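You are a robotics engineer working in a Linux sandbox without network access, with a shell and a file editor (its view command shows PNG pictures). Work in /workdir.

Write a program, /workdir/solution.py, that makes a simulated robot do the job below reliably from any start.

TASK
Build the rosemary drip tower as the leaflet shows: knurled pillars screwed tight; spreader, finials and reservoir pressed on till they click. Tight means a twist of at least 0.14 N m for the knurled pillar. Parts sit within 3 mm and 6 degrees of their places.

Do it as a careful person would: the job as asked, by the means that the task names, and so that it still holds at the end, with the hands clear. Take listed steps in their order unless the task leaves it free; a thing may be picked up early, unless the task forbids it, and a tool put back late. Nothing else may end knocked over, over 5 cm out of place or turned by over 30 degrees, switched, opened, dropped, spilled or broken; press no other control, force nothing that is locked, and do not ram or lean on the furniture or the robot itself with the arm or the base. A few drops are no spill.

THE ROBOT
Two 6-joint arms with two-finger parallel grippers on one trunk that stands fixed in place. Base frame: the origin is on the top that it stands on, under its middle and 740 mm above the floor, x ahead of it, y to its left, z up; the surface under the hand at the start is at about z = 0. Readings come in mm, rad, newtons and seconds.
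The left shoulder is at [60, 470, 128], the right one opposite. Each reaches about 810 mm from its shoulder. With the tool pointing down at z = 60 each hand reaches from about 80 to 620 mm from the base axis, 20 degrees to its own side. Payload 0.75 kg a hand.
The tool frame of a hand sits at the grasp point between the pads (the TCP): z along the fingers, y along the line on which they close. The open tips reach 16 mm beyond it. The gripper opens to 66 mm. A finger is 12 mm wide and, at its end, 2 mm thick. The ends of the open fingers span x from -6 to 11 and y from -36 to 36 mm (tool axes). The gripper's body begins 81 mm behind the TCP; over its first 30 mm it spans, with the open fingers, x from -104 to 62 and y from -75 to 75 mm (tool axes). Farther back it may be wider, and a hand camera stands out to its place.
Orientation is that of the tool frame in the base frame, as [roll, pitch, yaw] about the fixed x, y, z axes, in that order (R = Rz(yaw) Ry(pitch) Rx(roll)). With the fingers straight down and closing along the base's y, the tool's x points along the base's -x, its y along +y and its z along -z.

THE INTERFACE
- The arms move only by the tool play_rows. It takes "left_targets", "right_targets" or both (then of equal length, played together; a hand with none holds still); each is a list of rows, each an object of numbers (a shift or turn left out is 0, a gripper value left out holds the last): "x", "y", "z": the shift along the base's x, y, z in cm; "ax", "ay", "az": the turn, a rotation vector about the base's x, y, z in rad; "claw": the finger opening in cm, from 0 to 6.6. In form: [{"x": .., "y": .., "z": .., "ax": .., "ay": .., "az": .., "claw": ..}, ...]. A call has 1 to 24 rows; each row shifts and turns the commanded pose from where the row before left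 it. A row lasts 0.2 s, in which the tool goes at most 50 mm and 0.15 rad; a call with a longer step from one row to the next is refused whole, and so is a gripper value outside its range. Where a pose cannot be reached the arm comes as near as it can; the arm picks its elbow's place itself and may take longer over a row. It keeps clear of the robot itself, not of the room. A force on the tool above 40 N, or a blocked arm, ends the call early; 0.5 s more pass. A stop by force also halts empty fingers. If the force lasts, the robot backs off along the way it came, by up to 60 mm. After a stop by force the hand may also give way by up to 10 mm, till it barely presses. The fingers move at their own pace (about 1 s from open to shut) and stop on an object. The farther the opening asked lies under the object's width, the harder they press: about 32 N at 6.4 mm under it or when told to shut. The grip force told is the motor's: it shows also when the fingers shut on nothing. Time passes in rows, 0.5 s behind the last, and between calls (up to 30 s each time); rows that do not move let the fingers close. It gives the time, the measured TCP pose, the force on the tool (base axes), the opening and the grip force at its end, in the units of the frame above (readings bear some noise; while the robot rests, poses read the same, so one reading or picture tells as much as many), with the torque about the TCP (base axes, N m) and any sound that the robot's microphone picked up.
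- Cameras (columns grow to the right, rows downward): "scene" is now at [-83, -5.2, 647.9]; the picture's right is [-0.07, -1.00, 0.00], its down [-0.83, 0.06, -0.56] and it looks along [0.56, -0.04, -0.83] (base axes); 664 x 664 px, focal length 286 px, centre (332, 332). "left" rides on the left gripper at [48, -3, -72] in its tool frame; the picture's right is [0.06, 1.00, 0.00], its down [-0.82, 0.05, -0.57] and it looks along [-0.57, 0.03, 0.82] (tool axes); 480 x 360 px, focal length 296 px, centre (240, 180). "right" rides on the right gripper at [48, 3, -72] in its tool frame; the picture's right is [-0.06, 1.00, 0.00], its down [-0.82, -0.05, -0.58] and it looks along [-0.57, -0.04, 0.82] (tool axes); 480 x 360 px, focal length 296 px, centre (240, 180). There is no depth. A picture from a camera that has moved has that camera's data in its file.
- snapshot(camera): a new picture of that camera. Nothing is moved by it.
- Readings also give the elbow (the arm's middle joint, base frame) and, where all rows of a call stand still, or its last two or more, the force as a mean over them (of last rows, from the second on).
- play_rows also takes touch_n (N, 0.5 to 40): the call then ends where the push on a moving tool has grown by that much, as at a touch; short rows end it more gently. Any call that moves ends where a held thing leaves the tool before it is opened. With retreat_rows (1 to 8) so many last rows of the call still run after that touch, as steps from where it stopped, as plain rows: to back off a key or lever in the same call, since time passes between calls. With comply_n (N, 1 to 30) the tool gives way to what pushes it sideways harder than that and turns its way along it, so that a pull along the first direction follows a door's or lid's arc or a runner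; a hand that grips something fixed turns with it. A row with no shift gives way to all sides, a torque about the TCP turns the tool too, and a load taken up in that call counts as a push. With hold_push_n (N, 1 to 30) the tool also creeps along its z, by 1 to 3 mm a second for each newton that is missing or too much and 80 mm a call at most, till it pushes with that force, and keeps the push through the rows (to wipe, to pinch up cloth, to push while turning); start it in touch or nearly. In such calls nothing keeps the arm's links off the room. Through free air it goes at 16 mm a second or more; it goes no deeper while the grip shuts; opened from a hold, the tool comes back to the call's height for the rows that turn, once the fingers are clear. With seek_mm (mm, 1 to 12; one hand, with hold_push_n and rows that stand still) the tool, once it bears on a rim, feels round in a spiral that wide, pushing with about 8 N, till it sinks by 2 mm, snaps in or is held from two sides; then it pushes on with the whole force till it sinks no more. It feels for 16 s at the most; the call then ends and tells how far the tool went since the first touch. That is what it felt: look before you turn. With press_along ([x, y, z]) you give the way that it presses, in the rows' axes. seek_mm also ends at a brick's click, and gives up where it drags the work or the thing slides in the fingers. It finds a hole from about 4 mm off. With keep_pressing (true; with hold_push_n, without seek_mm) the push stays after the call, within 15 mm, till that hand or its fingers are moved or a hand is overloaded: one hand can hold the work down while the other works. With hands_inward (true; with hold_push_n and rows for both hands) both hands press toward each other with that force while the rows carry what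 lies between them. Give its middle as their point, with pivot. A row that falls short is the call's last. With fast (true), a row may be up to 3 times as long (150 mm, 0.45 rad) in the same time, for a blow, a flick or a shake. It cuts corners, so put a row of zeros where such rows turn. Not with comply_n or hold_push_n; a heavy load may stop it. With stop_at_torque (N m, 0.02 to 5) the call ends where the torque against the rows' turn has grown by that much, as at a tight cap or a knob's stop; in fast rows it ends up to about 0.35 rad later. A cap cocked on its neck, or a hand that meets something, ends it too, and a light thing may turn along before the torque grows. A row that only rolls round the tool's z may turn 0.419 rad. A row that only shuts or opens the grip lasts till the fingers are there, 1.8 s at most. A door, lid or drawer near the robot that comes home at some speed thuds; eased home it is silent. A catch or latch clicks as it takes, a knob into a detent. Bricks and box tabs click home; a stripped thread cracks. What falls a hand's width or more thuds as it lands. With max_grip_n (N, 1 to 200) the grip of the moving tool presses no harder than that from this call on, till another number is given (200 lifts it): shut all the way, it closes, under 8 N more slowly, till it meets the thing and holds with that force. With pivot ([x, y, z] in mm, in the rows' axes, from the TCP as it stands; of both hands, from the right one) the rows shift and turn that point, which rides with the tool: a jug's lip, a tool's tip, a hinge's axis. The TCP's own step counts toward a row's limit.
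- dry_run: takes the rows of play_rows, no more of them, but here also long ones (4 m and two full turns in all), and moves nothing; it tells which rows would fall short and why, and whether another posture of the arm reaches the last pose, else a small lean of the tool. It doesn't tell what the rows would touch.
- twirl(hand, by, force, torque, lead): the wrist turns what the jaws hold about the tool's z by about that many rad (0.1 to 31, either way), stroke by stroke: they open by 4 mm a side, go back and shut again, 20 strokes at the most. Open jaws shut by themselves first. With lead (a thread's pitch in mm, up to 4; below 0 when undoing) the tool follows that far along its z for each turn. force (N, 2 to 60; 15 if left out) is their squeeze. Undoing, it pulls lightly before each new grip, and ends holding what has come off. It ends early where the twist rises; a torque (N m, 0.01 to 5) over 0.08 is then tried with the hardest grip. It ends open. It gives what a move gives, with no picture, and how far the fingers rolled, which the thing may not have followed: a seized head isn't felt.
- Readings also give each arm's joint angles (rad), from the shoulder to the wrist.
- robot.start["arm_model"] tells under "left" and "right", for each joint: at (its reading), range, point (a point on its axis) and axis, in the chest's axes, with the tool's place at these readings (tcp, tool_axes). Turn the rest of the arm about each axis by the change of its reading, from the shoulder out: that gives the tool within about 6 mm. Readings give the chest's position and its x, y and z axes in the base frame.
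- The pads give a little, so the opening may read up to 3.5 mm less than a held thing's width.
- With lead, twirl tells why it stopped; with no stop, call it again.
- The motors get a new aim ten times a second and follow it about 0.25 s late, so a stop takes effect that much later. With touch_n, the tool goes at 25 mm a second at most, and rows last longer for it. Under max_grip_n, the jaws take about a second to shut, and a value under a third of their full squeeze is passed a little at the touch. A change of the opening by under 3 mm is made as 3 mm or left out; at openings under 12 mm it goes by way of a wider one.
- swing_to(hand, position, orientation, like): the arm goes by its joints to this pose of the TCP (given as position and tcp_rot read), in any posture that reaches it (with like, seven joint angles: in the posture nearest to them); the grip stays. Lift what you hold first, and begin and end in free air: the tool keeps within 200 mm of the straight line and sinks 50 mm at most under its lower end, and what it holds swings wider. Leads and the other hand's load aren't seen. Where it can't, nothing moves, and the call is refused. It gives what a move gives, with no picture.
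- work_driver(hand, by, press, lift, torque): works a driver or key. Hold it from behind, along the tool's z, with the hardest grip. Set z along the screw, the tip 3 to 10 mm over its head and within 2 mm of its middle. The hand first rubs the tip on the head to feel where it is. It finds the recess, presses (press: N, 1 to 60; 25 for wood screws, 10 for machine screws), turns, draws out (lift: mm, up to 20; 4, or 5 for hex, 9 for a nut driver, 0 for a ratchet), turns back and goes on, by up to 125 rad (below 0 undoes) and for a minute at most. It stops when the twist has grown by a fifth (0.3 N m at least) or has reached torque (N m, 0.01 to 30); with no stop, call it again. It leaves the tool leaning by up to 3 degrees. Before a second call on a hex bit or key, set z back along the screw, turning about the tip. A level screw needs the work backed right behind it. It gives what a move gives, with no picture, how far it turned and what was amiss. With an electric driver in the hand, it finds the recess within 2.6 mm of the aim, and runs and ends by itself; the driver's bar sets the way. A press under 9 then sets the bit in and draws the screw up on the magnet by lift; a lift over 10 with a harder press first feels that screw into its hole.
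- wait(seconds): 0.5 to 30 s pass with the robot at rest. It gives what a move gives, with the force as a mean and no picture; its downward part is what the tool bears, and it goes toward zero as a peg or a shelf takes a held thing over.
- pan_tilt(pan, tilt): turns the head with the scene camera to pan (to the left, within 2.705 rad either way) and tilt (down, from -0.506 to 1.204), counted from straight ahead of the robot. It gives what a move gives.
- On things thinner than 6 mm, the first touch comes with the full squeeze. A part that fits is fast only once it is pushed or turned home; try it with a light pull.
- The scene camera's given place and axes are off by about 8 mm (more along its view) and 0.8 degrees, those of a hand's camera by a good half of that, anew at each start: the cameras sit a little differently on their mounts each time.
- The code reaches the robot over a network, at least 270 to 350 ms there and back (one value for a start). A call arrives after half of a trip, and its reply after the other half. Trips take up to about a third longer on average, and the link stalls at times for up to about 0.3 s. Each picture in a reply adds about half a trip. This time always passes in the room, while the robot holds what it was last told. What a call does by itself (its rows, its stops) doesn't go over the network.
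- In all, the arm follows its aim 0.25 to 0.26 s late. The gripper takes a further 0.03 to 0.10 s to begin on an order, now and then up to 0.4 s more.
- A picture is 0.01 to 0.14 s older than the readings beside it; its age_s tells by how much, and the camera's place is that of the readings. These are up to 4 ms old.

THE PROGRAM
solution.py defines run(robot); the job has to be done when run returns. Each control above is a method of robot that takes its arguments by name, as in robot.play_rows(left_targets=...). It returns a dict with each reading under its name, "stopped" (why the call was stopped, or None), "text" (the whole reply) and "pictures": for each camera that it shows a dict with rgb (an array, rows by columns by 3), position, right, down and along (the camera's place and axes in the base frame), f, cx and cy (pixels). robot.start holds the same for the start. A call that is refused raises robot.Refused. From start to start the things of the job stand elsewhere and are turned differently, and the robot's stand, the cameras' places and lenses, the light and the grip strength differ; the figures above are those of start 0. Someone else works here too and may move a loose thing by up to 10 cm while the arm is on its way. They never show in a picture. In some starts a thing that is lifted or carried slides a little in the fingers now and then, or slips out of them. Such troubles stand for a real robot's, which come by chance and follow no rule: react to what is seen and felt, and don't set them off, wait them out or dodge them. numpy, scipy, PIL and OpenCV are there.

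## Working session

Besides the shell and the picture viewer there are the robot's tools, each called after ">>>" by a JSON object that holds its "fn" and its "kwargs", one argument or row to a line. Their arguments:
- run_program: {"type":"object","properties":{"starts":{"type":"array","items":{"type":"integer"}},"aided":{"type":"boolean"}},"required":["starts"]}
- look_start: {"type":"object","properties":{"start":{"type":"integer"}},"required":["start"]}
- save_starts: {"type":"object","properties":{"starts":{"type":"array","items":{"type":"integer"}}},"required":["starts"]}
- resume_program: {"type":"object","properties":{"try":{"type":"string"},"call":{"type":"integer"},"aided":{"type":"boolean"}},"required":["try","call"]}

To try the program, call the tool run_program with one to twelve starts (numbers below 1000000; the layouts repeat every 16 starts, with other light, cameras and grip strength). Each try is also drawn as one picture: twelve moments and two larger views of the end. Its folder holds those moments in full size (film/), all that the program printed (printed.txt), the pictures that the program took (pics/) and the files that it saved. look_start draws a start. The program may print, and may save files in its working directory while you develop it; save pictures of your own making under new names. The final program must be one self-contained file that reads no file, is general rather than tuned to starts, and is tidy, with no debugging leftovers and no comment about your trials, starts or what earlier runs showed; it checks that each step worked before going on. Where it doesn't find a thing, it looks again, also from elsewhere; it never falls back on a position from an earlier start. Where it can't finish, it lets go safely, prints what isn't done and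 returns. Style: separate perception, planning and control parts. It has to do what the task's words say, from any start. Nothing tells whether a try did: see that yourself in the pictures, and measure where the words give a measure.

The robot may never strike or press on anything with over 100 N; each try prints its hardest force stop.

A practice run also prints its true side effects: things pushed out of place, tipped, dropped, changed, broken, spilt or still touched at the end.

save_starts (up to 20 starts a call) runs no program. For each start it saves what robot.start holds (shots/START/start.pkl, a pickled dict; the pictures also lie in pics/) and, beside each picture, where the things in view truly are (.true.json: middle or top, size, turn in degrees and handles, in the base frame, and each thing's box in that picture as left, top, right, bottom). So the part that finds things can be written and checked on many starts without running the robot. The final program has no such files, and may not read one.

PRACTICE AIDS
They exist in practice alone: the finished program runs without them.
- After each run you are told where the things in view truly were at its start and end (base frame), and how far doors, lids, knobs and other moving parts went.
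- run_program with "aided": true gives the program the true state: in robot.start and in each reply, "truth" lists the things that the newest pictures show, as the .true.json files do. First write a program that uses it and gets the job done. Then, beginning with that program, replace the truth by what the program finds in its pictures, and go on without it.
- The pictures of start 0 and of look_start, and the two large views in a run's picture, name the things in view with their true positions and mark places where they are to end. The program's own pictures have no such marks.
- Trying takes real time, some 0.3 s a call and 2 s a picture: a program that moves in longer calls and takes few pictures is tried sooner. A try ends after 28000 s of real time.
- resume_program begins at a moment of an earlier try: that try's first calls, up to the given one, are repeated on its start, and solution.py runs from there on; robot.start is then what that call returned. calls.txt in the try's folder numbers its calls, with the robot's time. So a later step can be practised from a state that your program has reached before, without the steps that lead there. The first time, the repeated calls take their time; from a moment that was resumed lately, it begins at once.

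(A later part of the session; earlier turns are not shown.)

```bash
cd /workdir && cat src/e_world.py src/g_sight.py
```

```text
# ======================================================================================
# Perception: one Kalman filter for the arms' errors and the places of all things
# ======================================================================================


def lever(R, arm):
    """Turns a nudge in the axes R into the nudge, in base axes, of a point that lies an arm's length off."""
    M = np.zeros((6, 6))
    M[:3, :3] = M[3:, 3:] = R
    M[:3, 3:] = cross(R.T, arm).T
    return M


def covariance(flat, height, tilt, turn):
    return np.diag([flat, flat, height, tilt, tilt, turn]) ** 2


class Hand:
    """Where a hand and its camera truly are for given joint readings.

    Its errors are the joints' offsets, their play (which lasts only near one posture),
    a nudge of the arm's stand and a nudge of the flange.
    """

    PLAY = np.array([0.5, 0.5, 0.7, 1.3, 1.6, 2.5]) / 1000
    DOUBT = np.r_[0.013, 0.008, 0.01, 0.04, 0.035, 0.04, PLAY, 5, 3, 3, [0.005] * 3, [0.7] * 3, [0.006] * 3]

    def __init__(self, side, first):
        self.side, self.slots = side, slice(first, first + 24)
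        self.q, self.opening, self.mount = np.zeros(6), FULLY_OPEN, np.eye(4)
        self.errors = np.zeros((4, 6))
        self.correct(np.zeros(24))

    def correct(self, step):
        self.errors += step.reshape(4, 6)
        self.bends = self.errors[0] + self.errors[1]
        self.stand = nudged(pose(SHOULDER[self.side]), self.errors[2]) @ pose(-SHOULDER[self.side])
        self.flange = nudged(np.eye(4), self.errors[3])
        self.pose = self.pose_at(self.q)

    def frames_at(self, q):
        return self.stand @ link_frames(self.side, q + self.bends)

    def pose_at(self, q):
        return self.frames_at(q)[..., -1, :, :] @ self.flange

    def readings_for(self, T):
        return joints_for(self.side, inverse(self.stand) @ T @ inverse(self.flange)) - self.bends

    def motion(self, about):
        moves = jacobian(self.frames_at(self.q), about)
        return np.c_[moves, moves, lever(np.eye(3), about - SHOULDER[self.side]),
                     lever(self.pose[:3, :3], about - self.pose[:3, 3])]


class Body:
    """A thing whose pose is kept relative to what carries it: the table (None), another body or a hand."""

    def __init__(self, kind, local, first):
        self.kind, self.shape, self.local, self.carrier = kind, SHAPES[kind], local, None
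        self.slots = slice(first, first + 6)
        self.lost = self.doubtful = False

    @property
    def root(self):
        """The lowest body of the stack that this one is in."""
        return self.carrier.root if isinstance(self.carrier, Body) else self

    @property
    def frame(self):
        return self.carrier.pose if self.carrier else np.eye(4)

    @property
    def pose(self):
        return self.frame @ self.local

    @property
    def middle(self):
        return apply(self.pose, self.shape.middle)

    def motion(self, about):
        return lever(self.frame[:3, :3], about - self.pose[:3, 3])

    def correct(self, step):
        self.local = nudged(self.local, step)


class World:
    def __init__(self):
        self.hands = {side: Hand(side, 24 * k) for k, side in enumerate(SIDES)}
        self.bodies = []
        self.spread = np.diag(np.tile(Hand.DOUBT, 2) ** 2)

    def add(self, kind, T, spread):
        self.bodies.append(Body(kind, T, len(self.spread)))
        self.spread = np.pad(self.spread, (0, 6))
        self.spread[-6:, -6:] = spread
        return self.bodies[-1]

    def present(self):
        return [body for body in self.bodies if not body.root.lost and body.kind != "head"]

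    def all_of(self, kind):
        return [body for body in self.bodies if body.kind == kind]

    def put(self, body, T, spread, carrier=None):
        """Forgets all that was known of a body's pose, and sets it anew."""
        body.carrier, body.lost, body.doubtful = carrier, False, False
        body.local = inverse(body.frame) @ T
        self.spread[body.slots] = self.spread[:, body.slots] = 0
        self.loosen(body, spread)

    def motion(self, thing, about):
        """How a point that rides with a body or a hand moves with each entry of the state."""
        M = np.zeros((6, len(self.spread)))
        while thing:
            M[:, thing.slots] = thing.motion(about)
            thing = getattr(thing, "carrier", None)
        return M

    def relative_motion(self, body, other):
        about = body.pose[:3, 3]
        return self.motion(body, about) - self.motion(other, about)

    def doubt(self, body, other=None):
        M = self.relative_motion(body, other)
        return M @ self.spread @ M.T

    def loosen(self, body, spread, frame=None):
        """Allows for a chance nudge of the body, about the origin and in the axes of the frame."""
        frame = pose(body.pose[:3, 3]) if frame is None else frame
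        M = np.linalg.solve(body.motion(frame[:3, 3]), lever(frame[:3, :3], np.zeros(3)))
        self.spread[body.slots, body.slots] += M @ spread @ M.T

    def hand_over(self, body, carrier):
        T, M = body.pose, self.relative_motion(body, carrier)
        body.carrier = carrier
        body.local = inverse(body.frame) @ T
        M = lever(body.frame[:3, :3].T, np.zeros(3)) @ M
        self.spread[body.slots] = M @ self.spread
        self.spread[:, body.slots] = self.spread @ M.T

    def grasp(self, body, hand):
        """The shutting pads centre a part between them and turn it square to them."""
        self.hand_over(body, hand)
        self.loosen(body, np.diag([0.7, 5, 0.7, 0.1, 0.03, 0.1]) ** 2, hand.pose)
        ends = [(0, 0, -30), (0, 0, 30)] + [(60, 0, 0)] * (not body.shape.round)
        self.confine(body, hand, apply(body.pose, body.shape.middle + ends), hand.pose[:3, 1], hand.pose[:3, 3], 0.5)

    def confine(self, body, other, points, normal, origin, doubt):
        """Takes in that some points of a body lie in a plane that rides with the other thing."""
        M = np.array([normal @ (self.motion(body, point) - self.motion(other, point))[:3] for point in points])
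        self.learn(M, np.eye(len(M)) / doubt ** 2, (origin - points) @ normal / doubt ** 2)

    def floors(self, kind, point):
        """The heights at which a loose part may stand at that point."""
        slabs = [(body.shape.solids[0], body.pose) for body in self.present()
                 if body.kind in ("board", "rack", "base", "dark shelf", "pale shelf") and body.kind != kind]
        tops = [T[2, 3] + slab.high[2] for slab, T in slabs
                if slab.distance(apply(inverse(T), point) * [1, 1, 0] + UP * 4) < 0]
        return np.array([0, HOLDER_HEIGHTS.get(kind, 0), *tops])

    def move_hand(self, hand, q):
        kept = np.exp(-np.linalg.norm(q - hand.q) / 0.6)
        play = np.arange(6, 12) + hand.slots.start
        hand.q = q
        hand.errors[1] *= kept
        hand.correct(np.zeros(24))
        self.spread[play] *= kept
        self.spread[:, play] *= kept
        self.spread[play, play] += (1 - kept ** 2) * Hand.PLAY ** 2

    def learn(self, M, information, pull):
        """Takes in the evidence that information @ M @ (change of state) = pull."""
        gain = self.spread @ M.T @ np.linalg.inv(np.eye(len(M)) + information @ M @ self.spread @ M.T)
        step = gain @ pull
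        self.spread -= gain @ information @ M @ self.spread
        self.spread = (self.spread + self.spread.T) / 2
        for thing in [*self.hands.values(), *self.bodies]:
            thing.correct(step[thing.slots])

    def learn_match(self, body, hand, match):
        """No match counts for more than the shapes' own accuracy allows."""
        M = lever(np.eye(3), body.pose[:3, 3] - body.middle)
        angle = 0.2 / body.shape.reach
        damping = np.linalg.inv(np.eye(6) + match.information @ M @ covariance(0.2, 0.2, angle, angle) @ M.T)
        pull = match.pull + match.information @ difference(match.pose, body.pose)
        self.learn(self.relative_motion(body, hand), damping @ match.information, damping @ pull)

    def screens(self, picture, middle, reach, but=None):
        """The shapes and poses of the bodies that may hide a part of a ball from the camera."""
        sight, found = middle - picture.eye, []
        for body in self.present():
            offset = body.middle - picture.eye
            share = np.clip(offset @ sight / (sight @ sight), 0, 1)
            if body is not but and np.linalg.norm(offset - share * sight) < body.shape.reach + share * reach:
                found.append((body.shape, body.pose))
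        return found


# ======================================================================================
# Perception: keeping the world in step with the pictures
# ======================================================================================

SURE, SEEN, FAINT, GONE = 0.6, 0.52, 0.36, 0.28
HEAD_DOUBT, SEATED = covariance(9, 9, 0.015, 0.015), covariance(0.5, 0.4, 0.004, 0.004)
# By how much things may have moved since they were last seen.
JOSTLED, BASE_SLID, PART_SLID = covariance(1.5, 0, 0, 0.015), covariance(4, 0, 0, 0.05), covariance(6, 1, 0.01, 0.05)
ASKEW, FAR_ASKEW = covariance(2, 3, 0.08, 0.03), covariance(5, 7, 0.25, 0.05)
SEARCH_ORDER = ("dark shelf", "pale shelf", "plain pillar", "plain pillar", "knurled pillar", "knurled pillar",
                "stopper", "nozzle", "basket", "reservoir", "chamber", "beaker", "saucer", "lid", "ring",
                "finial", "finial", "spreader", "filter")
# Where the parts stand in their holders.
HOLDER_PLACES = {"board": [("plain pillar", 75, -70), ("plain pillar", 0, -70),
                           ("knurled pillar", 75, 0), ("knurled pillar", 75, 70)],
                 "rack": [("nozzle", 0, 0), ("stopper", 60, 0)],
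                 "rails": [("dark shelf", 0, 0), ("pale shelf", 0, 76)]}


class Sight:
    def __init__(self, robot, world):
        self.robot, self.world = robot, world
        self.wood = dict.fromkeys((*SIDES, "scene"), WOOD)
        self.mounts = {side: [] for side in SIDES}
        self.told_mounts = {side: inverse(Picture(robot.start["pictures"][side], WOOD).pose) @ read_pose(robot.start, side)
                            for side in SIDES}
        self.head = world.add("head", Picture(robot.start["pictures"]["scene"], WOOD).pose, HEAD_DOUBT)
        self.head.mount = np.eye(4)
        world.add("pole", np.eye(4), 0)
        for side in SIDES:
            world.add("arm stand", pose(SHOULDER[side] * [1, 1, 0]), 0)

    def turn_head(self, pan, tilt):
        self.robot.pan_tilt(pan=pan, tilt=tilt)
        self.world.put(self.head, Picture(self.robot.snapshot(camera="scene")["pictures"]["scene"], WOOD).pose, HEAD_DOUBT)

    def take(self, camera):
        shot = self.robot.snapshot(camera=camera)["pictures"][camera]
        self.wood[camera] = wood_colour(shot["rgb"], self.wood[camera])
        picture = Picture(shot, self.wood[camera])
        picture.holder = self.world.hands.get(camera, self.head)
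        if camera in SIDES:
            self.note_fingers(picture, picture.holder)
        picture.pose = picture.holder.pose @ picture.holder.mount
        return picture

    def note_fingers(self, picture, hand):
        """The first pictures of the open fingers tell how the camera sits on the hand."""
        self.world.move_hand(hand, joints_for(hand.side, picture.pose @ self.told_mounts[hand.side]))
        picture.q, mounts = hand.q, self.mounts[hand.side]
        if len(mounts) < 9 and (match := match_fingers(picture, forward(hand.side, hand.q), hand.opening)):
            mounts.append(inverse(match.pose) @ picture.pose)
            hand.mount = nudged(mounts[0], np.median([difference(mount, mounts[0]) for mount in mounts], 0))
        picture.pose = hand.mount
        for finger in finger_points(FINGER_COVER, hand.opening):
            picture.cover(finger)

    def match(self, picture, body, slack=0):
        picture.pose = picture.holder.pose @ picture.holder.mount
        M = lever(np.eye(3), body.pose[:3, 3] - body.middle)
        spread = self.world.doubt(body, picture.holder) + M @ (slack + np.zeros((6, 6))) @ M.T
        return match_shape(picture, body.shape, body.pose, spread,
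                           self.world.screens(picture, body.middle, body.shape.reach, body))

    def track(self, picture, body, *slacks):
        """Learns from the body's match. It also tries whether the body has moved by as much as each slack."""
        match, needed = self.match(picture, body), None
        for slack in slacks:
            moved = self.match(picture, body, slack) if match else None
            if moved and moved.share > 0.35 and moved.support > max(SEEN - 0.08, match.support + 0.08):
                match, needed = moved, slack
        if needed is not None:
            self.world.loosen(body, needed, pose(body.middle))
        if match and match.support > SEEN - 0.16 * match.share and match.count >= 20:
            self.world.learn_match(body, picture.holder, match)
            picture.pose = picture.holder.pose @ picture.holder.mount
        return match

    def in_view(self, picture, farthest):
        """The kit's parts that may show in a picture, those that look largest first."""
        rated = []
        for body in self.world.present():
            depth = picture.depth(body.middle)
            size = picture.focal * body.shape.reach / depth
            inside = np.all(abs(picture.project(body.middle) - picture.centre) < picture.size / 2 + size / 2)
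            if body.kind in (*SEARCH_ORDER, "base") and 30 < depth < farthest and inside:
                rated.append((size, body))
        return [body for _, body in sorted(rated, key=lambda pair: -pair[0])]

    def review(self, pictures, bodies=None):
        """Learns from pictures that were taken earlier."""
        now = {hand: hand.q for hand in self.world.hands.values()}
        for picture in pictures:
            if picture.holder in now:
                self.world.move_hand(picture.holder, picture.q)
            picture.pose = picture.holder.pose @ picture.holder.mount
            for body in self.in_view(picture, 520 if picture.holder in now else 1000):
                if bodies is None or body in bodies:
                    self.track(picture, body)
        for hand, q in now.items():
            self.world.move_hand(hand, q)

    def look(self, side, focus, *slacks):
        return self.study(self.take(side), focus, *slacks)

    def study(self, picture, focus, *slacks):
        """Learns from a fresh picture, and gives the match of the body in focus.

        Other things on the table that ought to show well and don't become doubtful.
        """
        for body in [body for body in self.in_view(picture, 400) if body is not focus][:7]:
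            match = self.track(picture, body, *[BASE_SLID] * (body.kind == "base"))
            if match and match.share > 0.6 and match.count > 40 and match.support < GONE / 2 and not body.carrier:
                body.doubtful = True
        return self.track(picture, focus, *slacks)

    def find(self, pictures, kind, floors, toppled=False, near=None):
        """The sightings of a kind at places that no known thing takes, the best first."""
        spots = []
        for floor in floors:
            places = (T for T in likely_places(self.world, pictures, kind, floor)
                      if near is None or flat_distance(T[:3, 3], near) < 45)
            spots += [T for T in itertools.islice(places, 5 if toppled else 8)
                      if not any(np.linalg.norm((T - spot)[:3, 3]) < 9 for spot in spots)]
        found = [sighting_at(self.world, pictures, kind, spot, toppled) for spot in spots]
        return sorted((s for s in found if not any(clashes(s, body) for body in self.world.present())),
                      key=lambda sighting: -sighting.support)

    def find_base(self, picture):
        found = self.find([picture], "base", [0])
        if found and found[0].support > FAINT:
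            T = found[0].pose
            return self.world.add("base", pose(T[:3, 3] * [1, 1, 0], rot_z(heading_of(T[:, 0]))), covariance(12, 0, 0, 0.03))

    def find_leaflet(self, picture):
        """The leaflet is the sheet of paper nearest to straight ahead; its lower edge rests on the table."""
        paper = cv2.morphologyEx(np.uint8(likeness(picture.rgb, "paper") > 0.5), cv2.MORPH_CLOSE, np.ones((3, 3)))
        paper = cv2.morphologyEx(np.uint8(ndimage.binary_fill_holes(paper)), cv2.MORPH_OPEN, np.ones((25, 25)))
        feet = []
        for contour in cv2.findContours(paper, cv2.RETR_EXTERNAL, cv2.CHAIN_APPROX_NONE)[0]:
            middle = picture.on_level(contour[:, 0].mean(0), 135)
            if cv2.contourArea(contour) > 4000 and middle[0] > 300:
                feet.append((middle[0] - 78, middle[1], 0))
        if feet:
            T = pose(min(feet, key=lambda foot: abs(foot[1])), rot_y(30 * DEG))
            match = match_shape(picture, SHAPES["leaflet"], T, covariance(25, 1, 0.01, 0.02))
            return self.world.add("leaflet", match.pose if match else T, covariance(12, 1, 0.01, 0.02))

    def add_holders(self):
        """Puts each holder under those of its parts that have been found."""
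        for holder, places in HOLDER_PLACES.items():
            pairs = [(np.array([x, y, 0]), body.pose[:3, 3] * [1, 1, 0])
                     for kind, x, y in places for body in self.world.all_of(kind)]
            guesses = [pose(there, rot_z(heading_of(yonder - there) - heading_of(b - a))) @ pose(-a)
                       for (a, there), (b, yonder) in itertools.combinations(pairs, 2)
                       if flat_distance(a, b) > 1 and abs(flat_distance(a, b) - flat_distance(there, yonder)) < 6]
            if guesses and not self.world.all_of(holder):
                self.world.add(holder, min(guesses, key=lambda T: sum(min(flat_distance(apply(T, a), there), 10)
                                                                      for a, there in pairs)), 0)

    def take_stock(self, pictures):
        """Adds all parts to the world; those that no picture shows well count as lost."""
        missed = []
        for kinds in (SEARCH_ORDER[:8], SEARCH_ORDER[8:]):
            new = []
            for kind in kinds:
                found = self.find(pictures, kind, [HOLDER_HEIGHTS.get(kind, 2)])
                if found and found[0].support > SEEN:
                    new.append(self.world.add(kind, *self.settled(found[0])))
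                    new[-1].doubtful = found[0].support < SURE or self.world.doubt(new[-1])[2, 2] > 0.5
                else:
                    missed.append(kind)
            self.review(pictures, new)
            self.add_holders()
        for kind in missed:
            self.world.add(kind, np.eye(4), 0).lost = True

    def settled(self, sighting):
        """The pose and covariance of a sighted part, stood on the floor that it is about level with."""
        T, shape = sighting.pose, SHAPES[sighting.kind]
        floors = self.world.floors(sighting.kind, sighting.middle)
        if tilt_of(T) < 9 * DEG:
            T = upright(pose(sighting.middle, T[:3, :3])) @ pose(-shape.middle)
        rises = floors - min(apply(T, solid.corners)[:, 2].min() for solid in shape.solids)
        rise, level = rises[abs(rises).argmin()], tilt_of(T) < 0.01
        rests = abs(rise) < 5
        return raised(T, rise * rests), covariance(4, (0.2 if level else 1) if rests else 3, 0.002 if level else 0.08,
                                                   0 if level and shape.round else 0.08)
```

```bash
cd /workdir && cat src/c_arm.py src/d_picture.py src/f_find.py
```

```text
# ======================================================================================
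# The arms' kinematics
# ======================================================================================

SIDES = ("left", "right")
SHOULDER = {"left": np.array([60.0, 470, 128]), "right": np.array([60.0, -470, 128])}
INWARD = {"left": -1, "right": 1}
UPPER_ARM, FOREARM, HAND = np.array([59.55, 0, 300]), 300.0, 199.7
JOINT_AXES = (2, 1, 1, 2, 1, 2)
JOINT_LOW = np.array([-2.9, -1.6, 0.45, -2.8, 0.25, -2.95])
JOINT_HIGH = np.array([2.9, 1.15, 2.85, 2.8, 2.12, 2.95])
FINGERS_DOWN = np.diag([-1.0, 1, -1])
FULLY_OPEN = 66.0


def link_frames(side, q):
    """The frames after the six joints, for one posture or an array of them."""
    q = np.asarray(q)
    frames = np.tile(np.eye(4), q.shape + (1, 1))
    for joint, offset in ((0, SHOULDER[side]), (2, UPPER_ARM), (3, UP * FOREARM), (5, UP * HAND)):
        frames[..., joint, :3, 3] = offset
    for joint, axis in enumerate(JOINT_AXES):
        a, b, T = (axis + 1) % 3, (axis + 2) % 3, frames[..., joint, :, :]
        T[..., a, a] = T[..., b, b] = np.cos(q[..., joint])
        T[..., b, a] = np.sin(q[..., joint])
        T[..., a, b] = -T[..., b, a]
        if joint:
            T[:] = frames[..., joint - 1, :, :] @ T
    return frames


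def forward(side, q):
    return link_frames(side, q)[..., -1, :, :]


def jacobian(frames, point):
    """How a point on the hand shifts and turns with each joint."""
    axes = frames[range(6), :3, JOINT_AXES]
    return np.c_[cross(axes, point - frames[:, :3, 3]), axes].T


def joints_for(side, T):
    """The joint angles, elbow up, that bring the tool to each pose or as near as the arm's length allows."""
    x, y, z = np.moveaxis(T[..., :3, 3] - T[..., :3, 2] * HAND - SHOULDER[side], -1, 0)
    upper, kink = np.linalg.norm(UPPER_ARM), np.arctan2(UPPER_ARM[0], UPPER_ARM[2])
    bend = np.arccos(np.clip((x * x + y * y + z * z - upper ** 2 - FOREARM ** 2) / (2 * upper * FOREARM), -1, 1))
    lean = np.arctan2(np.hypot(x, y), z) - kink - np.arctan2(FOREARM * np.sin(bend), upper + FOREARM * np.cos(bend))
    q = np.stack([np.arctan2(y, x), lean, bend + kink, 0 * x, 0 * x, 0 * x], -1)
    M = np.swapaxes(forward(side, q)[..., :3, :3], -1, -2) @ T[..., :3, :3]
    q[..., 3] = np.arctan2(M[..., 1, 2], M[..., 0, 2])
    q[..., 4] = np.arccos(np.clip(M[..., 2, 2], -1, 1))
    q[..., 5] = np.arctan2(M[..., 2, 1], -M[..., 2, 0])
    return q


def read_pose(reply, side):
    roll, pitch, yaw = reply[f"{side}_tcp_rot"]
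    return pose(reply[f"{side}_position"], rot_z(yaw) @ rot_y(pitch) @ rot_x(roll))


def leeway(q):
    """How far each joint is from its nearer limit."""
    return np.minimum(q - JOINT_LOW, JOINT_HIGH - q)


def bearing(side, point):
    return heading_of(point - SHOULDER[side])


def hand_axes(heading, slant=0.0):
    """Fingers down and the camera looking toward the heading, then the fingers slanted that way."""
    return rot_z(heading) @ rot_y(-slant) @ FINGERS_DOWN


# ======================================================================================
# Perception: matching a shape to a picture
# ======================================================================================

# The outline of a finger as the hand's camera sees it, in the tool frame, y counted from the pad.
FINGER_OUTLINE = np.array([(-11.8, 2.77, -13.2), (-1.6, 0, 16), (8.3, 0, 16), (8.3, 1.6, 16), (12.1, 10.3, -3.2)])
FINGER_COVER = np.array([(-28, 7.2, -60), *FINGER_OUTLINE, (14, 19, -11), (14, 150, -11), (-28, 150, -60)])


@functools.cache
def paint_table(paint):
    """How like the paint each colour is, from 0 to 255, for 64 levels of red, green and blue."""
    levels = (np.arange(64, dtype=np.float32) + 0.5) / 64
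    colours = np.stack(np.meshgrid(levels, levels, levels, indexing="ij"), -1).reshape(-1, 1, 3)
    hue, saturation, value = cv2.cvtColor(colours, cv2.COLOR_RGB2HSV)[:, 0].T
    traits = (hue + 60) % 360 - 60, saturation * 100, value * 100
    strays = [sum(((x - np.clip(x, *span)) / soft) ** 2 for x, span, soft in zip(traits, spans, (3, 4, 5)))
              for spans in PAINTS[paint]]
    return (255 * np.exp(-np.min(strays, 0) / 2)).astype(np.uint8).reshape(64, 64, 64)


def likeness(colours, paint):
    level = (np.clip(colours, 0, 255) // 4).astype(np.uint8)
    return paint_table(paint)[level[..., 0], level[..., 1], level[..., 2]] / np.float32(255)


def wood_colour(rgb, earlier):
    """The colour that wood has in a picture; the earlier one counts for more where little wood shows."""
    pixels = rgb[::4, ::4].reshape(-1, 3) + 1.0
    red, green, blue = pixels.T
    wooden = (abs(green - 135) < 65) & (abs(red / green - 1.3) < 0.22) & (abs(blue / green - 0.7) < 0.14)
    share = min(1, 5 * wooden.mean())
    return earlier + share * (np.median(pixels[wooden], 0) - earlier) if share else earlier


def finger_points(outline, opening):
    return [(outline + [0, opening / 2, 0]) * [1, sign, 1] for sign in (-1, 1)]


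class Picture:
    def __init__(self, shot, wood):
        self.rgb = np.clip(shot["rgb"] * (WOOD / wood) + 0.5, 0, 255).astype(np.uint8)
        self.rgb[shot["rgb"].min(2) > 250] = 255
        self.focal, self.centre = shot["f"], np.array([shot["cx"], shot["cy"]]) - 0.5
        self.size = np.array(self.rgb.shape[1::-1])
        left, _, right = np.linalg.svd(np.transpose([shot["right"], shot["down"], shot["along"]]))
        self.pose = pose(shot["position"], left @ right)
        self.covered = np.zeros(self.rgb.shape[:2], np.uint8)

    @property
    def eye(self):
        return self.pose[:3, 3]

    def depth(self, points):
        return np.maximum((points - self.eye) @ self.pose[:3, 2], 1e-3)

    def project(self, points):
        return (points - self.eye) @ self.pose[:3, :2] * (self.focal / self.depth(points))[..., None] + self.centre

    def on_level(self, pixels, height):
        """Where the rays through the pixels meet a level plane."""
        rays = (pixels - self.centre) / self.focal @ self.pose[:3, :2].T + self.pose[:3, 2]
        return self.eye + rays * (height - self.eye[2]) / np.minimum(rays[..., 2:], -1e-3)

    def cover(self, polygon):
        corners = self.project(polygon).round().astype(np.int32)
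        cv2.fillPoly(self.covered, [corners], 1)
        cv2.polylines(self.covered, [corners], True, 1, 7)

    def shows(self, pixels):
        inside = np.all((pixels > 3) & (pixels < self.size - 4), -1)
        column, row = np.moveaxis(np.clip(pixels + 0.5, 0, self.size - 1).astype(int), -1, 0)
        return inside & (self.covered[row, column] == 0)

    def sample(self, pixels, image=None):
        pixels = pixels.astype(np.float32)
        return cv2.remap(self.rgb if image is None else image, pixels[..., 0], pixels[..., 1],
                         cv2.INTER_CUBIC, borderMode=cv2.BORDER_REPLICATE).astype(np.float32)

    def slopes(self, points, normals, about):
        """How far each point moves along its normal in the picture when it is nudged about a place."""
        ahead = ((self.project(points) - self.centre) * normals).sum(1)
        shift = np.c_[normals * self.focal, -ahead] @ self.pose[:3, :3].T / self.depth(points)[:, None]
        return np.c_[shift, cross(points - about, shift)]


class Outline:
    """Points along the edges of a shape that a picture should show, with their normals in the picture."""

    def __init__(self, picture, rows, paints, share=1.0):
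        self.picture, self.points, self.paints, self.share = picture, rows[:, :3], paints, share
        self.pixels = picture.project(self.points)
        along = unit(picture.project(self.points + rows[:, 3:6] / 100) - self.pixels)
        self.normals = np.c_[along[:, 1], -along[:, 0]]
        outward = ((picture.project(self.points + rows[:, 6:] / 100) - self.pixels) * self.normals).sum(1)
        self.normals[outward < 0] *= -1
        self.crease = ~rows[:, 6:].any(1)

    def __len__(self):
        return len(self.points)

    @classmethod
    def of(cls, picture, shape, T, screens=()):
        """The screens are pairs of shape and pose that may stand in front."""
        eye = apply(inverse(T), picture.eye)
        spacing = max(2.5 * np.linalg.norm(eye - shape.middle) / picture.focal, shape.reach / 30)
        groups = [solid.edges(eye, spacing) for solid in shape.solids]
        paints = np.repeat([solid.paint for solid in shape.solids], [len(group) for group in groups])
        rows = np.vstack(groups)
        kept = np.flatnonzero(~shape.hides(rows[:, :3], eye, -0.25))
        whole = max(len(kept), 1)
        rows = (rows.reshape(-1, 3) @ T[:3, :3].T).reshape(-1, 9)
        rows[:, :3] += T[:3, 3]
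        kept = kept[picture.shows(picture.project(rows[kept, :3]))]
        for screen, place in screens:
            back = inverse(place)
            kept = kept[~screen.hides(apply(back, rows[kept, :3]), apply(back, picture.eye), -0.3)]
        return cls(picture, rows[kept], paints[kept], len(kept) / whole)

    def nearby_edges(self, reach):
        """The offsets of the three likeliest edges along each normal, and how well each suits the paint."""
        offsets = np.arange(-round(reach) - 3.5, round(reach) + 4, 0.5)
        across = self.pixels[:, None] + offsets[:, None] * self.normals[:, None]
        along = self.normals[:, None, ::-1] * [1, -1]
        colours = sum(self.picture.sample(across + k * along) for k in (-1, 0, 1)) / 3
        like = np.zeros(colours.shape[:2])
        for paint in set(self.paints):
            like[self.paints == paint] = likeness(colours[self.paints == paint], paint)
        like = ndimage.uniform_filter1d(like, 5, axis=1)
        inside, outside = np.roll(like, 4, 1), np.roll(like, -4, 1)
        suits = np.where(self.crease[:, None], np.maximum(inside, outside) / 2, np.sqrt(abs(inside)) * (1 - outside / 2))
        slope = np.linalg.norm(ndimage.gaussian_filter1d(colours, 1.2, axis=1, order=1), axis=2)
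        before, after = np.roll(slope, 1, 1), np.roll(slope, -1, 1)
        peak = (slope > before) & (slope >= after) & (abs(offsets) <= reach)
        merit = peak * slope ** 2 / (slope ** 2 + 9) * (0.12 + 0.88 * suits)
        exact = offsets + peak * (after - before) / np.maximum(2 * slope - before - after, 1e-6) / 4
        best = np.argsort(-merit * np.exp(-(offsets / reach) ** 2 / 2), 1)[:, :3]
        return np.take_along_axis(exact, best, 1), np.take_along_axis(merit, best, 1)

    def best_shift(self, spread):
        """The shift in pixels, of the given covariance, that lays the outline best on edges and paint."""
        reach = int(min(3 * np.sqrt(np.linalg.eigvalsh(spread)[-1]), 90)) + 2
        low = self.pixels.min(0).astype(int) - reach - 4
        size = self.pixels.max(0).astype(int) + reach + 6 - low
        grid = np.stack(np.meshgrid(*map(np.arange, size)), -1) + low
        colours, seen = self.picture.sample(grid), self.picture.shows(grid)
        smooth = cv2.GaussianBlur(colours, (0, 0), 1 + reach / 40)
        gx, gy = cv2.Sobel(smooth, -1, 1, 0) / 8, cv2.Sobel(smooth, -1, 0, 1) / 8
        xx, xy, yy = (gx * gx).sum(2), (gx * gy).sum(2), (gy * gy).sum(2)
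        nx, ny = self.normals.T
        terms = [((xx - yy) / (xx + yy + 25), self.pixels, nx * nx - ny * ny),
                 (2 * xy / (xx + yy + 25), self.pixels, 2 * nx * ny)]
        for paint in set(self.paints):
            like = cv2.GaussianBlur(likeness(colours, paint), (0, 0), 1 + reach / 40)
            own = 1.0 * (self.paints == paint)
            terms += [(like, self.pixels - 3 * self.normals, own), (like, self.pixels + 3 * self.normals, -0.7 * own * ~self.crease)]
        score = 0
        for image, pixels, weights in terms:
            stencil = np.zeros(size[::-1] - 2 * reach, np.float32)
            np.add.at(stencil, tuple((pixels - low - reach).round().astype(int).T[::-1]), weights / len(self))
            score = score + cv2.matchTemplate((image * seen).astype(np.float32), stencil, cv2.TM_CCORR)
        shifts = np.stack(np.meshgrid(*[np.arange(-reach, reach + 1)] * 2), -1)
        score = score - 0.012 * (shifts @ np.linalg.inv(spread + np.eye(2)) * shifts).sum(2)
        return shifts.reshape(-1, 2)[score.argmax()]


@dataclass
class Match:
    """Where a picture puts a shape. The step from there that it asks for solves: information @ step = pull."""
    pose: np.ndarray
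    information: np.ndarray
    pull: np.ndarray
    support: float
    share: float
    count: int


def align(outline_at, start, spread, T, reaches):
    """Moves the pose T till its outline lies on edges, held toward the start by that one's covariance."""
    for reach in reaches:
        outline = outline_at(T)
        if len(outline) < 10:
            return None
        offsets, merits = outline.nearby_edges(reach)
        slopes = outline.picture.slopes(outline.points, outline.normals, T[:3, 3])
        gone, step = difference(T, start), np.zeros(6)
        for width in np.geomspace(reach / 2, max(reach / 5, 0.6), 6):
            weights = merits * np.exp(-((offsets - (slopes @ step)[:, None]) / width) ** 2 / 2)
            weights /= (weights.sum(1, keepdims=True) + 0.2) * 0.3 * max(1, len(outline) / 25)
            information, pull = slopes.T * weights.sum(1) @ slopes, slopes.T @ (weights * offsets).sum(1)
            step = spread @ np.linalg.solve(np.eye(6) + information @ spread, pull + information @ gone) - gone
        T = nudged(T, step)
    hits = (merits * np.exp(-(offsets - (slopes @ step)[:, None]) ** 2 / 2)).max(1)
    support = hits.sum() / (len(outline) - outline.crease.sum() / 2)
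    return Match(T, information, pull - information @ step, support, outline.share, len(outline))


def match_shape(picture, shape, start, spread, screens=()):
    """Finds a shape near the pose where it is expected with the given covariance, or gives None if it is out of sight."""
    def outline_at(T):
        return first if T is start else Outline.of(picture, shape, T, screens)

    first = Outline.of(picture, shape, start, screens)
    if len(first) < 10:
        return None
    moves = picture.slopes(np.tile(first.points.mean(0), (2, 1)), np.eye(2), start[:3, 3])
    scatter = moves @ spread @ moves.T
    doubt = np.sqrt(np.trace(scatter))
    if doubt < 1.5:
        return align(outline_at, start, spread, start, (4, 2.5))
    step = spread @ moves.T @ np.linalg.solve(scatter + 0.1 * np.eye(2), first.best_shift(scatter))
    return align(outline_at, start, spread, nudged(start, step), [r for r in (9, 6) if r < doubt] + [4, 2.5])


def match_fingers(picture, tool, opening):
    """The tool's pose as the picture of its fingers shows it."""
    def outline_at(T):
        rows = []
        for sign, corners in zip((-1, 1), finger_points(FINGER_OUTLINE, opening)):
            for a, b, count, outward in zip(corners, corners[1:], (20, 10, 2, 16), [(0, -sign, 0)] * 2 + [(1, 0, 1)] * 2):
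                rows += [np.r_[apply(T, point), T[:3, :3] @ unit(b - a), T[:3, :3] @ outward]
                         for point in np.linspace(a, b, count + 4)[2:-2]]
        return Outline(picture, np.array(rows), np.repeat("black", len(rows)))

    return align(outline_at, tool, np.diag([3.5] * 3 + [0.005] * 3) ** 2, tool, (35, 25, 15, 8, 4, 2.5))


# ======================================================================================
# Perception: finding things whose place is not known
# ======================================================================================

MAP_CORNER, MAP_CELL, MAP_SIZE = np.array([-80.0, -680]), 4.0, (200, 340)
CAMERA_DOUBT = covariance(0.8, 0.8, 0.005, 0.005)


@dataclass
class Sighting:
    kind: str
    pose: np.ndarray
    spread: np.ndarray = None
    support: float = 0.0

    @property
    def middle(self):
        return apply(self.pose, SHAPES[self.kind].middle)


def unexplained(world, picture):
    """The pixels that show neither the fingers nor a known thing in its own paint."""
    free = np.float32(picture.covered == 0)
    for body in world.present():
        for solid, points in zip(body.shape.solids, (apply(body.pose, s.corners) for s in body.shape.solids)):
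            if solid.paint != "beech" and picture.depth(points).min() > 20:
                hull = cv2.convexHull(picture.project(points).round().astype(np.int32))
                (left, top), (right, bottom) = np.clip([hull[:, 0].min(0) - 2, hull[:, 0].max(0) + 3], 0, picture.size)
                if right > left and bottom > top:
                    inside = cv2.fillConvexPoly(np.zeros((bottom - top, right - left), np.uint8), hull - [left, top], 1)
                    own = cv2.dilate(inside, None) & (likeness(picture.rgb[top:bottom, left:right], solid.paint) > 0.1)
                    free[top:bottom, left:right] *= 1 - own
    return free


def paint_map(world, pictures, paint, heights):
    """How well the pictures agree that the paint is at these heights above each cell of the table."""
    total, count = 0, 0.3
    rows, columns = np.ogrid[:MAP_SIZE[0], :MAP_SIZE[1]]
    for picture in pictures:
        seen = unexplained(world, picture)
        layers = np.dstack([likeness(picture.rgb, paint) * seen, seen])
        lens = np.array([[picture.focal, 0, picture.centre[0]], [0, picture.focal, picture.centre[1]], [0, 0, 1]])
        flat = 0
        for height in heights:
            plane = picture.pose[:3, :3].T @ np.c_[MAP_CELL * np.eye(3)[:, [1, 0]], [*MAP_CORNER, height] - picture.eye]
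            flat = flat + cv2.warpPerspective(layers, lens @ plane, MAP_SIZE[::-1],
                                              flags=cv2.WARP_INVERSE_MAP | cv2.INTER_LINEAR)
        depth = np.float32(plane[2, 0] * columns + plane[2, 1] * rows + plane[2, 2])
        weight = (depth > 40) * (300 / np.maximum(depth, 300)) ** 2 / len(heights)
        total, count = total + flat[..., 0] * weight, count + flat[..., 1] * weight
    return total / count


def likely_places(world, pictures, kind, floor):
    """Where blobs of the kind's paint and size lie, the clearest first, each with its heading."""
    solid = SHAPES[kind].solids[0]
    bulk = solid.corners[solid.corners[:, 0] > 0.8 * solid.high[0], 2]
    paint = paint_map(world, pictures, solid.paint, floor + bulk.min() + np.ptp(bulk) * np.array([0.15, 0.5, 0.9]))
    size = min(solid.high[1] * 1.5, solid.high[0]) / MAP_CELL
    blobs = cv2.GaussianBlur(paint, (0, 0), size / 2) - cv2.GaussianBlur(paint, (0, 0), 1.5 * size)
    peaks = np.argwhere((blobs == ndimage.maximum_filter(blobs, int(2 * size) + 3)) & (blobs > 0.04))
    for cell in sorted(peaks, key=lambda cell: -blobs[tuple(cell)]):
        cell, heading = (cell, 0) if SHAPES[kind].round else best_box(paint, cell, solid.high[:2] / MAP_CELL)
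        spot = pose((*(MAP_CORNER + MAP_CELL * cell), floor), rot_z(heading))
        if not any(clashes(Sighting(kind, spot), body) for body in world.present()):
            yield spot


def best_box(paint, cell, half):
    """The middle and heading of the box, over the given cell, that the paint fills best."""
    reach = int(np.hypot(*half)) + 4
    patch = cv2.getRectSubPix(paint.astype(np.float32), (4 * reach + 1,) * 2, cell[::-1].astype(float))
    offsets = np.moveaxis(np.mgrid[-reach:reach + 1, -reach:reach + 1], 0, -1)
    fits = []
    for heading in np.arange(0, np.pi, 3 * DEG):
        beyond = (abs(offsets @ rot_z(heading)[:2, :2]) - half).max(2)
        fill = cv2.matchTemplate(patch, np.float32(np.clip(-beyond, -1, 1) * (beyond < 3)), cv2.TM_CCORR) * (beyond < 0)
        fits.append((fill.max(), cell + offsets.reshape(-1, 2)[fill.argmax()], heading))
    return max(fits, key=lambda fit: fit[0])[1:]


@functools.cache
def toppled_poses(kind):
    """The poses, with the middle above the origin, in which a round part can rest on its side."""
    shape = SHAPES[kind]
    if not shape.round:
        return []
    section = np.vstack([solid.outline * [sign, 1] for solid in shape.solids for sign in (1, -1)]) - [0, shape.middle[2]]
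    hull = cv2.convexHull(section.astype(np.float32))[:, 0].astype(float)
    poses = []
    for a, b in zip(hull, np.roll(hull, -1, 0)):
        outward, upward = unit(b - a)[::-1] * [1, -1]
        lying = pose(UP * (a @ [outward, upward]), rot_y(np.arctan2(outward, -upward))) @ pose(-shape.middle)
        if outward > 0.1 and np.linalg.norm(b - a) > max(11, shape.radius):
            poses += [pose(R=rot_z(heading)) @ lying for heading in np.arange(0, 360, 30) * DEG]
    return poses


def best_views(world, pictures, middle, reach, most=3):
    """The pictures that show a place best and from different sides, each with its screens."""
    probes = middle + np.r_[np.eye(3), -np.eye(3)[:2], [UP / 2]] * 0.55 * reach
    rated = []
    for picture in pictures:
        clear = picture.shows(picture.project(probes))
        if clear.mean() > 0.6:
            screens = world.screens(picture, middle, reach)
            for shape, T in screens:
                clear &= ~shape.hides(apply(inverse(T), probes), apply(inverse(T), picture.eye), 0)
            rated.append([clear.mean() ** 3 / np.linalg.norm(picture.eye - middle), picture, screens])
    chosen = []
    while rated and len(chosen) < most:
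        rated.sort(key=lambda view: view[0])
        rating, picture, screens = rated.pop()
        if chosen and rating < 1 / 900:
            break
        chosen.append((picture, screens))
        for view in rated:
            view[0] *= min(1, 0.6 + np.linalg.norm(unit(view[1].eye - middle) - unit(picture.eye - middle)))
    return chosen


def weigh(views, kind, T, spread):
    """Refines a guessed pose with each view in turn and tells how well they all support the result."""
    shape = SHAPES[kind]
    M = lever(np.eye(3), -T[:3, :3] @ shape.middle)
    spread, misses = M @ spread @ M.T, 0
    for picture, screens in views:
        match = match_shape(picture, shape, T, spread + CAMERA_DOUBT, screens)
        if match and match.support > 0.33:
            gain = spread @ np.linalg.inv(np.eye(6) + match.information @ (spread + CAMERA_DOUBT))
            T = nudged(T, gain @ (match.pull + match.information @ difference(match.pose, T)))
            spread = spread - gain @ match.information @ spread
        elif (misses := misses + 1) == min(2, len(views)):
            return Sighting(kind, T, spread)
    matches = [m for picture, screens in views if (m := match_shape(picture, shape, T, CAMERA_DOUBT / 2, screens))]
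    weights = [m.support * m.share for m in matches]
    return Sighting(kind, T, spread, np.dot(weights, [m.support for m in matches]) / max(sum(weights), 0.45))


def sighting_at(world, pictures, kind, spot, toppled):
    """The pose of a kind near a spot that the pictures support best; upright counts as likelier."""
    shape = SHAPES[kind]
    views = best_views(world, pictures, apply(spot, shape.middle), shape.reach)
    upright = weigh(views, kind, spot, covariance(6, 4, 0.002, 0.05 * (not shape.round)))
    others = []
    if 0.4 < upright.support < 0.82:
        others.append(weigh(views, kind, upright.pose, covariance(3, 4, 0.3, 0.05)))
    if toppled and upright.support < 0.75:
        rough = [weigh(views[:1], kind, spot @ T, covariance(8, 2, 0.02, 0.2)) for T in toppled_poses(kind)]
        rough.sort(key=lambda sighting: -sighting.support)
        others += [weigh(views, kind, guess.pose, covariance(3, 4, 0.08, 0.15)) for guess in rough[:4] if guess.support]
    return max([upright, *others], key=lambda sighting: sighting.support + 0.05 * (sighting is upright))


def clashes(a, b):
    """Whether two things would fill the same room."""
    if b.kind in HOLDERS:
        return False
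    middle, shape = apply(inverse(b.pose), a.middle), SHAPES[b.kind]
    if shape.round and shape.radius < 40:
        return np.hypot(*middle[:2]) < shape.radius + 6 and -4 < middle[2] < shape.height + 2
    return shape.distance(middle) < 1
```

```bash
cd /workdir && cat dev/ed.py dev/v.py dev/lib.py && sed -n '/== ring/,$p' runs/019_start0/out.txt | cut -c1-220 | head -60; grep -n "== \|tap\|seated" runs/019_start0/out.txt | cut -c1-160 | head -50
```

```text
def sub(f,a,b):
    f=f'/workdir/src/{f}.py' if '/' not in f else f
    s=open(f).read(); assert s.count(a)==1,(f,a,s.count(a)); open(f,'w').write(s.replace(a,b))
def between(f,a,b,new):
    """replaces from the start of a up to the start of b (None = end)"""
    f=f'/workdir/src/{f}.py' if '/' not in f else f
    s=open(f).read(); assert s.count(a)==1,(f,a,s.count(a)); i=s.index(a); j=s.index(b,i+1) if b else len(s); open(f,'w').write(s[:i]+new+s[j:])
# v.py run [-f full picture] [-r raw too] n n n : look pictures with believed outlines -> /tmp/m.jpg
exec(open('/workdir/dev/lib.py').read())
a=sys.argv[1:]; full='-f' in a; raw='-r' in a; a=[x for x in a if x[0]!='-']; ims=[]; labels=[]; run=None
for x in a:
    if '_' in x: run=x; continue
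    L,p=look_of(run,int(x)); B=[(SHAPES[k],T) for k,T,lost in L['bodies']]; kinds=[k for k,T,lost in L['bodies']]
    near=[b for b,k in zip(B,L['bodies']) if k[0] in (*SEARCH_ORDER,'base') and not k[2] and 20<p.depth(apply(b[1],b[0].middle))<400]
    if full: ims.append(draw(p,near,crop=False,sc=1.3))
    else:
        ims.append(draw(p,[B[L['focus']]],size=400,pad=25,screens=near))
    labels.append(f'{x} {kinds[L["focus"]]}')
    if raw: ims.append(cv2.resize(p.rgb[::-1,::-1,::-1],None,fx=1.3,fy=1.3) if full else cv2.resize(p.rgb[::-1,::-1,::-1],(400,300))); labels.append('')
mont(ims,min(len(ims),2 if full else 4),labels=labels)
import os; os.environ['OPENBLAS_NUM_THREADS']='1'
import sys,pickle,glob,time
for f in sorted(glob.glob('/workdir/src/*.py')): exec(compile(open(f).read(),f,'exec'))
np.set_printoptions(precision=2,suppress=True,linewidth=190)
NAMES={'tower base':'base','drip saucer':'saucer','herb chamber':'chamber','stem filter':'filter','rosemary basket':'basket','drip nozzle':'nozzle','sealing ring':'ring','reservoir lid':'lid','vent stopper':'stopper','spreader disc':'spreader'}
def readpose(o,side):
    r,p,y=o[side+'_tcp_rot']; return pose(o[side+'_position'],rot_z(y)@rot_y(p)@rot_x(r))
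def truepose(t): return pose([*t['centre'][:2],t['foot_top_z'][0]],rot_z(t['yaw']*DEG))
def draw(pic,items,size=None,pad=10,sc=2,crop=True,screens=()):
    U=[Outline.of(pic,sh,T,[i for i in [*items,*screens] if i[1] is not T]).pixels for sh,T in items]; U=np.vstack(U) if U else np.zeros((0,2))
    lo,hi=(np.maximum(U.min(0)-pad,0).astype(int),(U.max(0)+pad).astype(int)) if crop and len(U) else (np.zeros(2,int),pic.size)
    im=pic.rgb[:,:,::-1].copy(); im[(cv2.morphologyEx(pic.covered,cv2.MORPH_GRADIENT,np.ones((2,2)))>0)]=(255,200,0); im=im[lo[1]:hi[1],lo[0]:hi[0]]
    if size: sc=size/max(im.shape[:2])
    im=cv2.resize(im,None,fx=sc,fy=sc,interpolation=cv2.INTER_CUBIC)
    for p in (U-lo+.5)*sc-.5: cv2.circle(im,(int(p[0]*8),int(p[1]*8)),6,(255,0,255),-1,cv2.LINE_AA,3)
    return im[::-1,::-1].copy() if pic.size[0]==480 else im
def mont(ims,cols,out='/tmp/m.jpg',labels=None):
    h=max(i.shape[0] for i in ims); w=max(i.shape[1] for i in ims)
    M=np.zeros(((len(ims)+cols-1)//cols*h,cols*w,3),np.uint8)
    for k,i in enumerate(ims):
        M[k//cols*h:k//cols*h+i.shape[0],k%cols*w:k%cols*w+i.shape[1]]=i
        if labels: cv2.putText(M,labels[k],(k%cols*w+3,k//cols*h+13),0,.45,(0,255,255),1)
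    cv2.imwrite(out,M)
class Un(pickle.Unpickler):
    robot=None
    def persistent_load(s,p): return s.robot if p[0]=='robot' else SHAPES[p[1]] if p[0]=='shape' else globals()[p[1]]
def thaw(path): return Un(open(f'/workdir/runs/{path}.pkl','rb')).load()
import json
@functools.cache
def runlog(run): return pickle.load(open(f'/workdir/runs/{run}/log.pkl','rb'))
def shot_of(run,n):
    LOG,_=runlog(run); snaps=[l[0] for l in LOG if l[1]=='snapshot']
    files=sorted(glob.glob(f'/workdir/runs/{run}/pics/*.png'),key=lambda f:int(os.path.basename(f).split('_')[0]))
    f=files[len(files)-len(snaps)+snaps.index(n)]; s=json.load(open(f[:-3]+'json')); s['rgb']=cv2.imread(f)[:,:,::-1]; return s
def look_of(run,n):
    L=[l for l in runlog(run)[1] if l['n']==n][0]; p=Picture(shot_of(run,n),L['wood']); p.pose=L['mount']
    for f in finger_points(FINGER_COVER,L['opening']): p.cover(f)
    p.pose=L['cam']; return L,p
class Replay:
    def __init__(s,run,n): s.run,s.n=run,n
    def snapshot(s,camera): return {'pictures':{camera:shot_of(s.run,s.n)}}
def sight_at(run,n):
    Un.robot=Replay(run,n); return thaw(f'{run}/looks/{n}')
== ring 0 call 838 cpu 12
ring left 24 cost 19.1 True
    look 843 0.38/0.77 err [ 0.1  1.8 -4.9] tilt 0/22 z 0.0 knu45
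    look 845 0.33/0.76 err [ 0.1  1.8 -4.9] tilt 0/22 z 0.0 
   ! 855 [('stopped', 'stopped in row 1 (left hand): the force on the tool passed its limit at 40 N (the readings are from after the stop); the commanded pose is now the measured one'), ('stops so far', '1, the hardest a
Trying again: stopped in row 1 (left hand): the force on the tool passed its limit at 40 N (the readings are from after the stop); the commanded pose is now the measured one.
   ! 856 [('stops so far', '1, the hardest at 40 N')]
   ! 857 [('stops so far', '1, the hardest at 40 N')]
   ! 858 [('stops so far', '1, the hardest at 40 N')]
ring left 33 cost 19.6 True
   ! 859 [('stops so far', '1, the hardest at 40 N')]
   ! 860 [('stops so far', '1, the hardest at 40 N')]
   ! 861 [('stops so far', '1, the hardest at 40 N')]
    look 862 0.36/1.00 err [ 0.1  1.7 -4.9] tilt 0/22 z 0.0 
   ! 863 [('stops so far', '1, the hardest at 40 N')]
    look 864 0.34/1.00 err [ 0.1  1.7 -4.9] tilt 0/22 z 0.0 
   ! 865 [('stops so far', '1, the hardest at 40 N')]
   ! 866 [('stops so far', '1, the hardest at 40 N')]
   ! 867 [('stops so far', '1, the hardest at 40 N')]
   ! 868 [('stops so far', '1, the hardest at 40 N')]
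  width 21.1 31.9 [-0.4 -1.1  0.8]
Trying again: the fingers did not shut on the ring.
   ! 869 [('stops so far', '1, the hardest at 40 N')]
   ! 870 [('stops so far', '1, the hardest at 40 N')]
   ! 871 [('stops so far', '1, the hardest at 40 N')]
   ! 872 [('stops so far', '1, the hardest at 40 N')]
   ! 873 [('stops so far', '1, the hardest at 40 N')]
   ! 875 [('stops so far', '1, the hardest at 40 N')]
   ! 877 [('stops so far', '1, the hardest at 40 N')]
   inspect ring [259.2 149.    5.1] [258.9 146.6   8.8] 23 0.83 [258.9 146.7   8.8] 23 0.83
ring left 24 cost 14.4 True
   ! 879 [('stops so far', '1, the hardest at 40 N')]
   ! 880 [('stops so far', '1, the hardest at 40 N')]
    look 881 0.82/1.00 err [-0.1  0.3 -1. ] tilt 22/22 z 0.0 
   ! 882 [('stops so far', '1, the hardest at 40 N')]
    look 883 0.76/1.00 err [-0.2  0.2 -1.1] tilt 22/22 z 0.0 
   ! 884 [('stops so far', '1, the hardest at 40 N')]
   ! 885 [('stops so far', '1, the hardest at 40 N')]
   ! 886 [('stops so far', '1, the hardest at 40 N')]
  width 21.1 31.9 [0.5 0.3 0.5]
Trying again: the fingers did not shut on the ring.
   ! 887 [('stops so far', '1, the hardest at 40 N')]
   ! 888 [('stops so far', '1, the hardest at 40 N')]
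   ! 889 [('stops so far', '1, the hardest at 40 N')]
   ! 890 [('stops so far', '1, the hardest at 40 N')]
   ! 891 [('stops so far', '1, the hardest at 40 N')]
   ! 892 [('stops so far', '1, the hardest at 40 N')]
   ! 894 [('stops so far', '1, the hardest at 40 N')]
   ! 896 [('stops so far', '1, the hardest at 40 N')]
   inspect ring [258.8 146.7   8.9] [258.9 146.1   8.8] 22 0.87 [258.9 146.1   8.8] 23 0.87
ring left 24 cost 15.7 True
   ! 898 [('stops so far', '1, the hardest at 40 N')]
   ! 899 [('stops so far', '1, the hardest at 40 N')]
    look 900 0.81/1.00 err [-0.3 -0.1 -1. ] tilt 22/22 z 0.0 bas65
   ! 901 [('stops so far', '1, the hardest at 40 N')]
    look 902 0.78/1.00 err [-0.4  0.1 -1.1] tilt 22/22 z 0.0 bas69
   ! 903 [('stops so far', '1, the hardest at 40 N')]
   ! 904 [('stops so far', '1, the hardest at 40 N')]
   ! 905 [('stops so far', '1, the hardest at 40 N')]
   ! 906 [('stops so far', '1, the hardest at 40 N')]
1:== spreader 0 call 486 cpu 1
11:    tap [0. 0.] [ 0.9 -0.7  1.6]
13:  seated [ 0.5 -0.5  0.5] 0.1
23:== plain pillar 0 call 554 cpu 2
33:    tap [0. 0.] [-1.4  0.9  0.5]
35:  seated [-0.  -0.   0.2] 0.1
36:== plain pillar 1 call 587 cpu 4
46:    tap [0. 0.] [-1.   0.8  0.3]
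48:  seated [0.1 0.2 0.2] 0.1
49:== pale shelf 0 call 614 cpu 5
59:    tap [0. 0.] [-0.5 -0.2  0.1]
61:  seated [0.3 0.1 0. ] 0.0
62:== finial 0 call 655 cpu 6
72:    tap [0. 0.] [ 0.8 -0.2  1.2]
74:  seated [ 2.1  2.8 -2.9] 0.1
78:  seated? [0.6 0.8 0.5] 2.2
87:== finial 1 call 727 cpu 9
97:    tap [0. 0.] [-0.3  0.4  0.4]
99:  seated [-1.  -1.4  0.3] 5.1
103:  seated? [ 0.2 -0.3  1. ] 1.4
112:== nozzle 0 call 799 cpu 11
122:    tap [0. 0.] [-0.4  1.1 -0.6]
124:  seated [-0.5 -0.3 -0.2] 0.0
125:== ring 0 call 838 cpu 12
```

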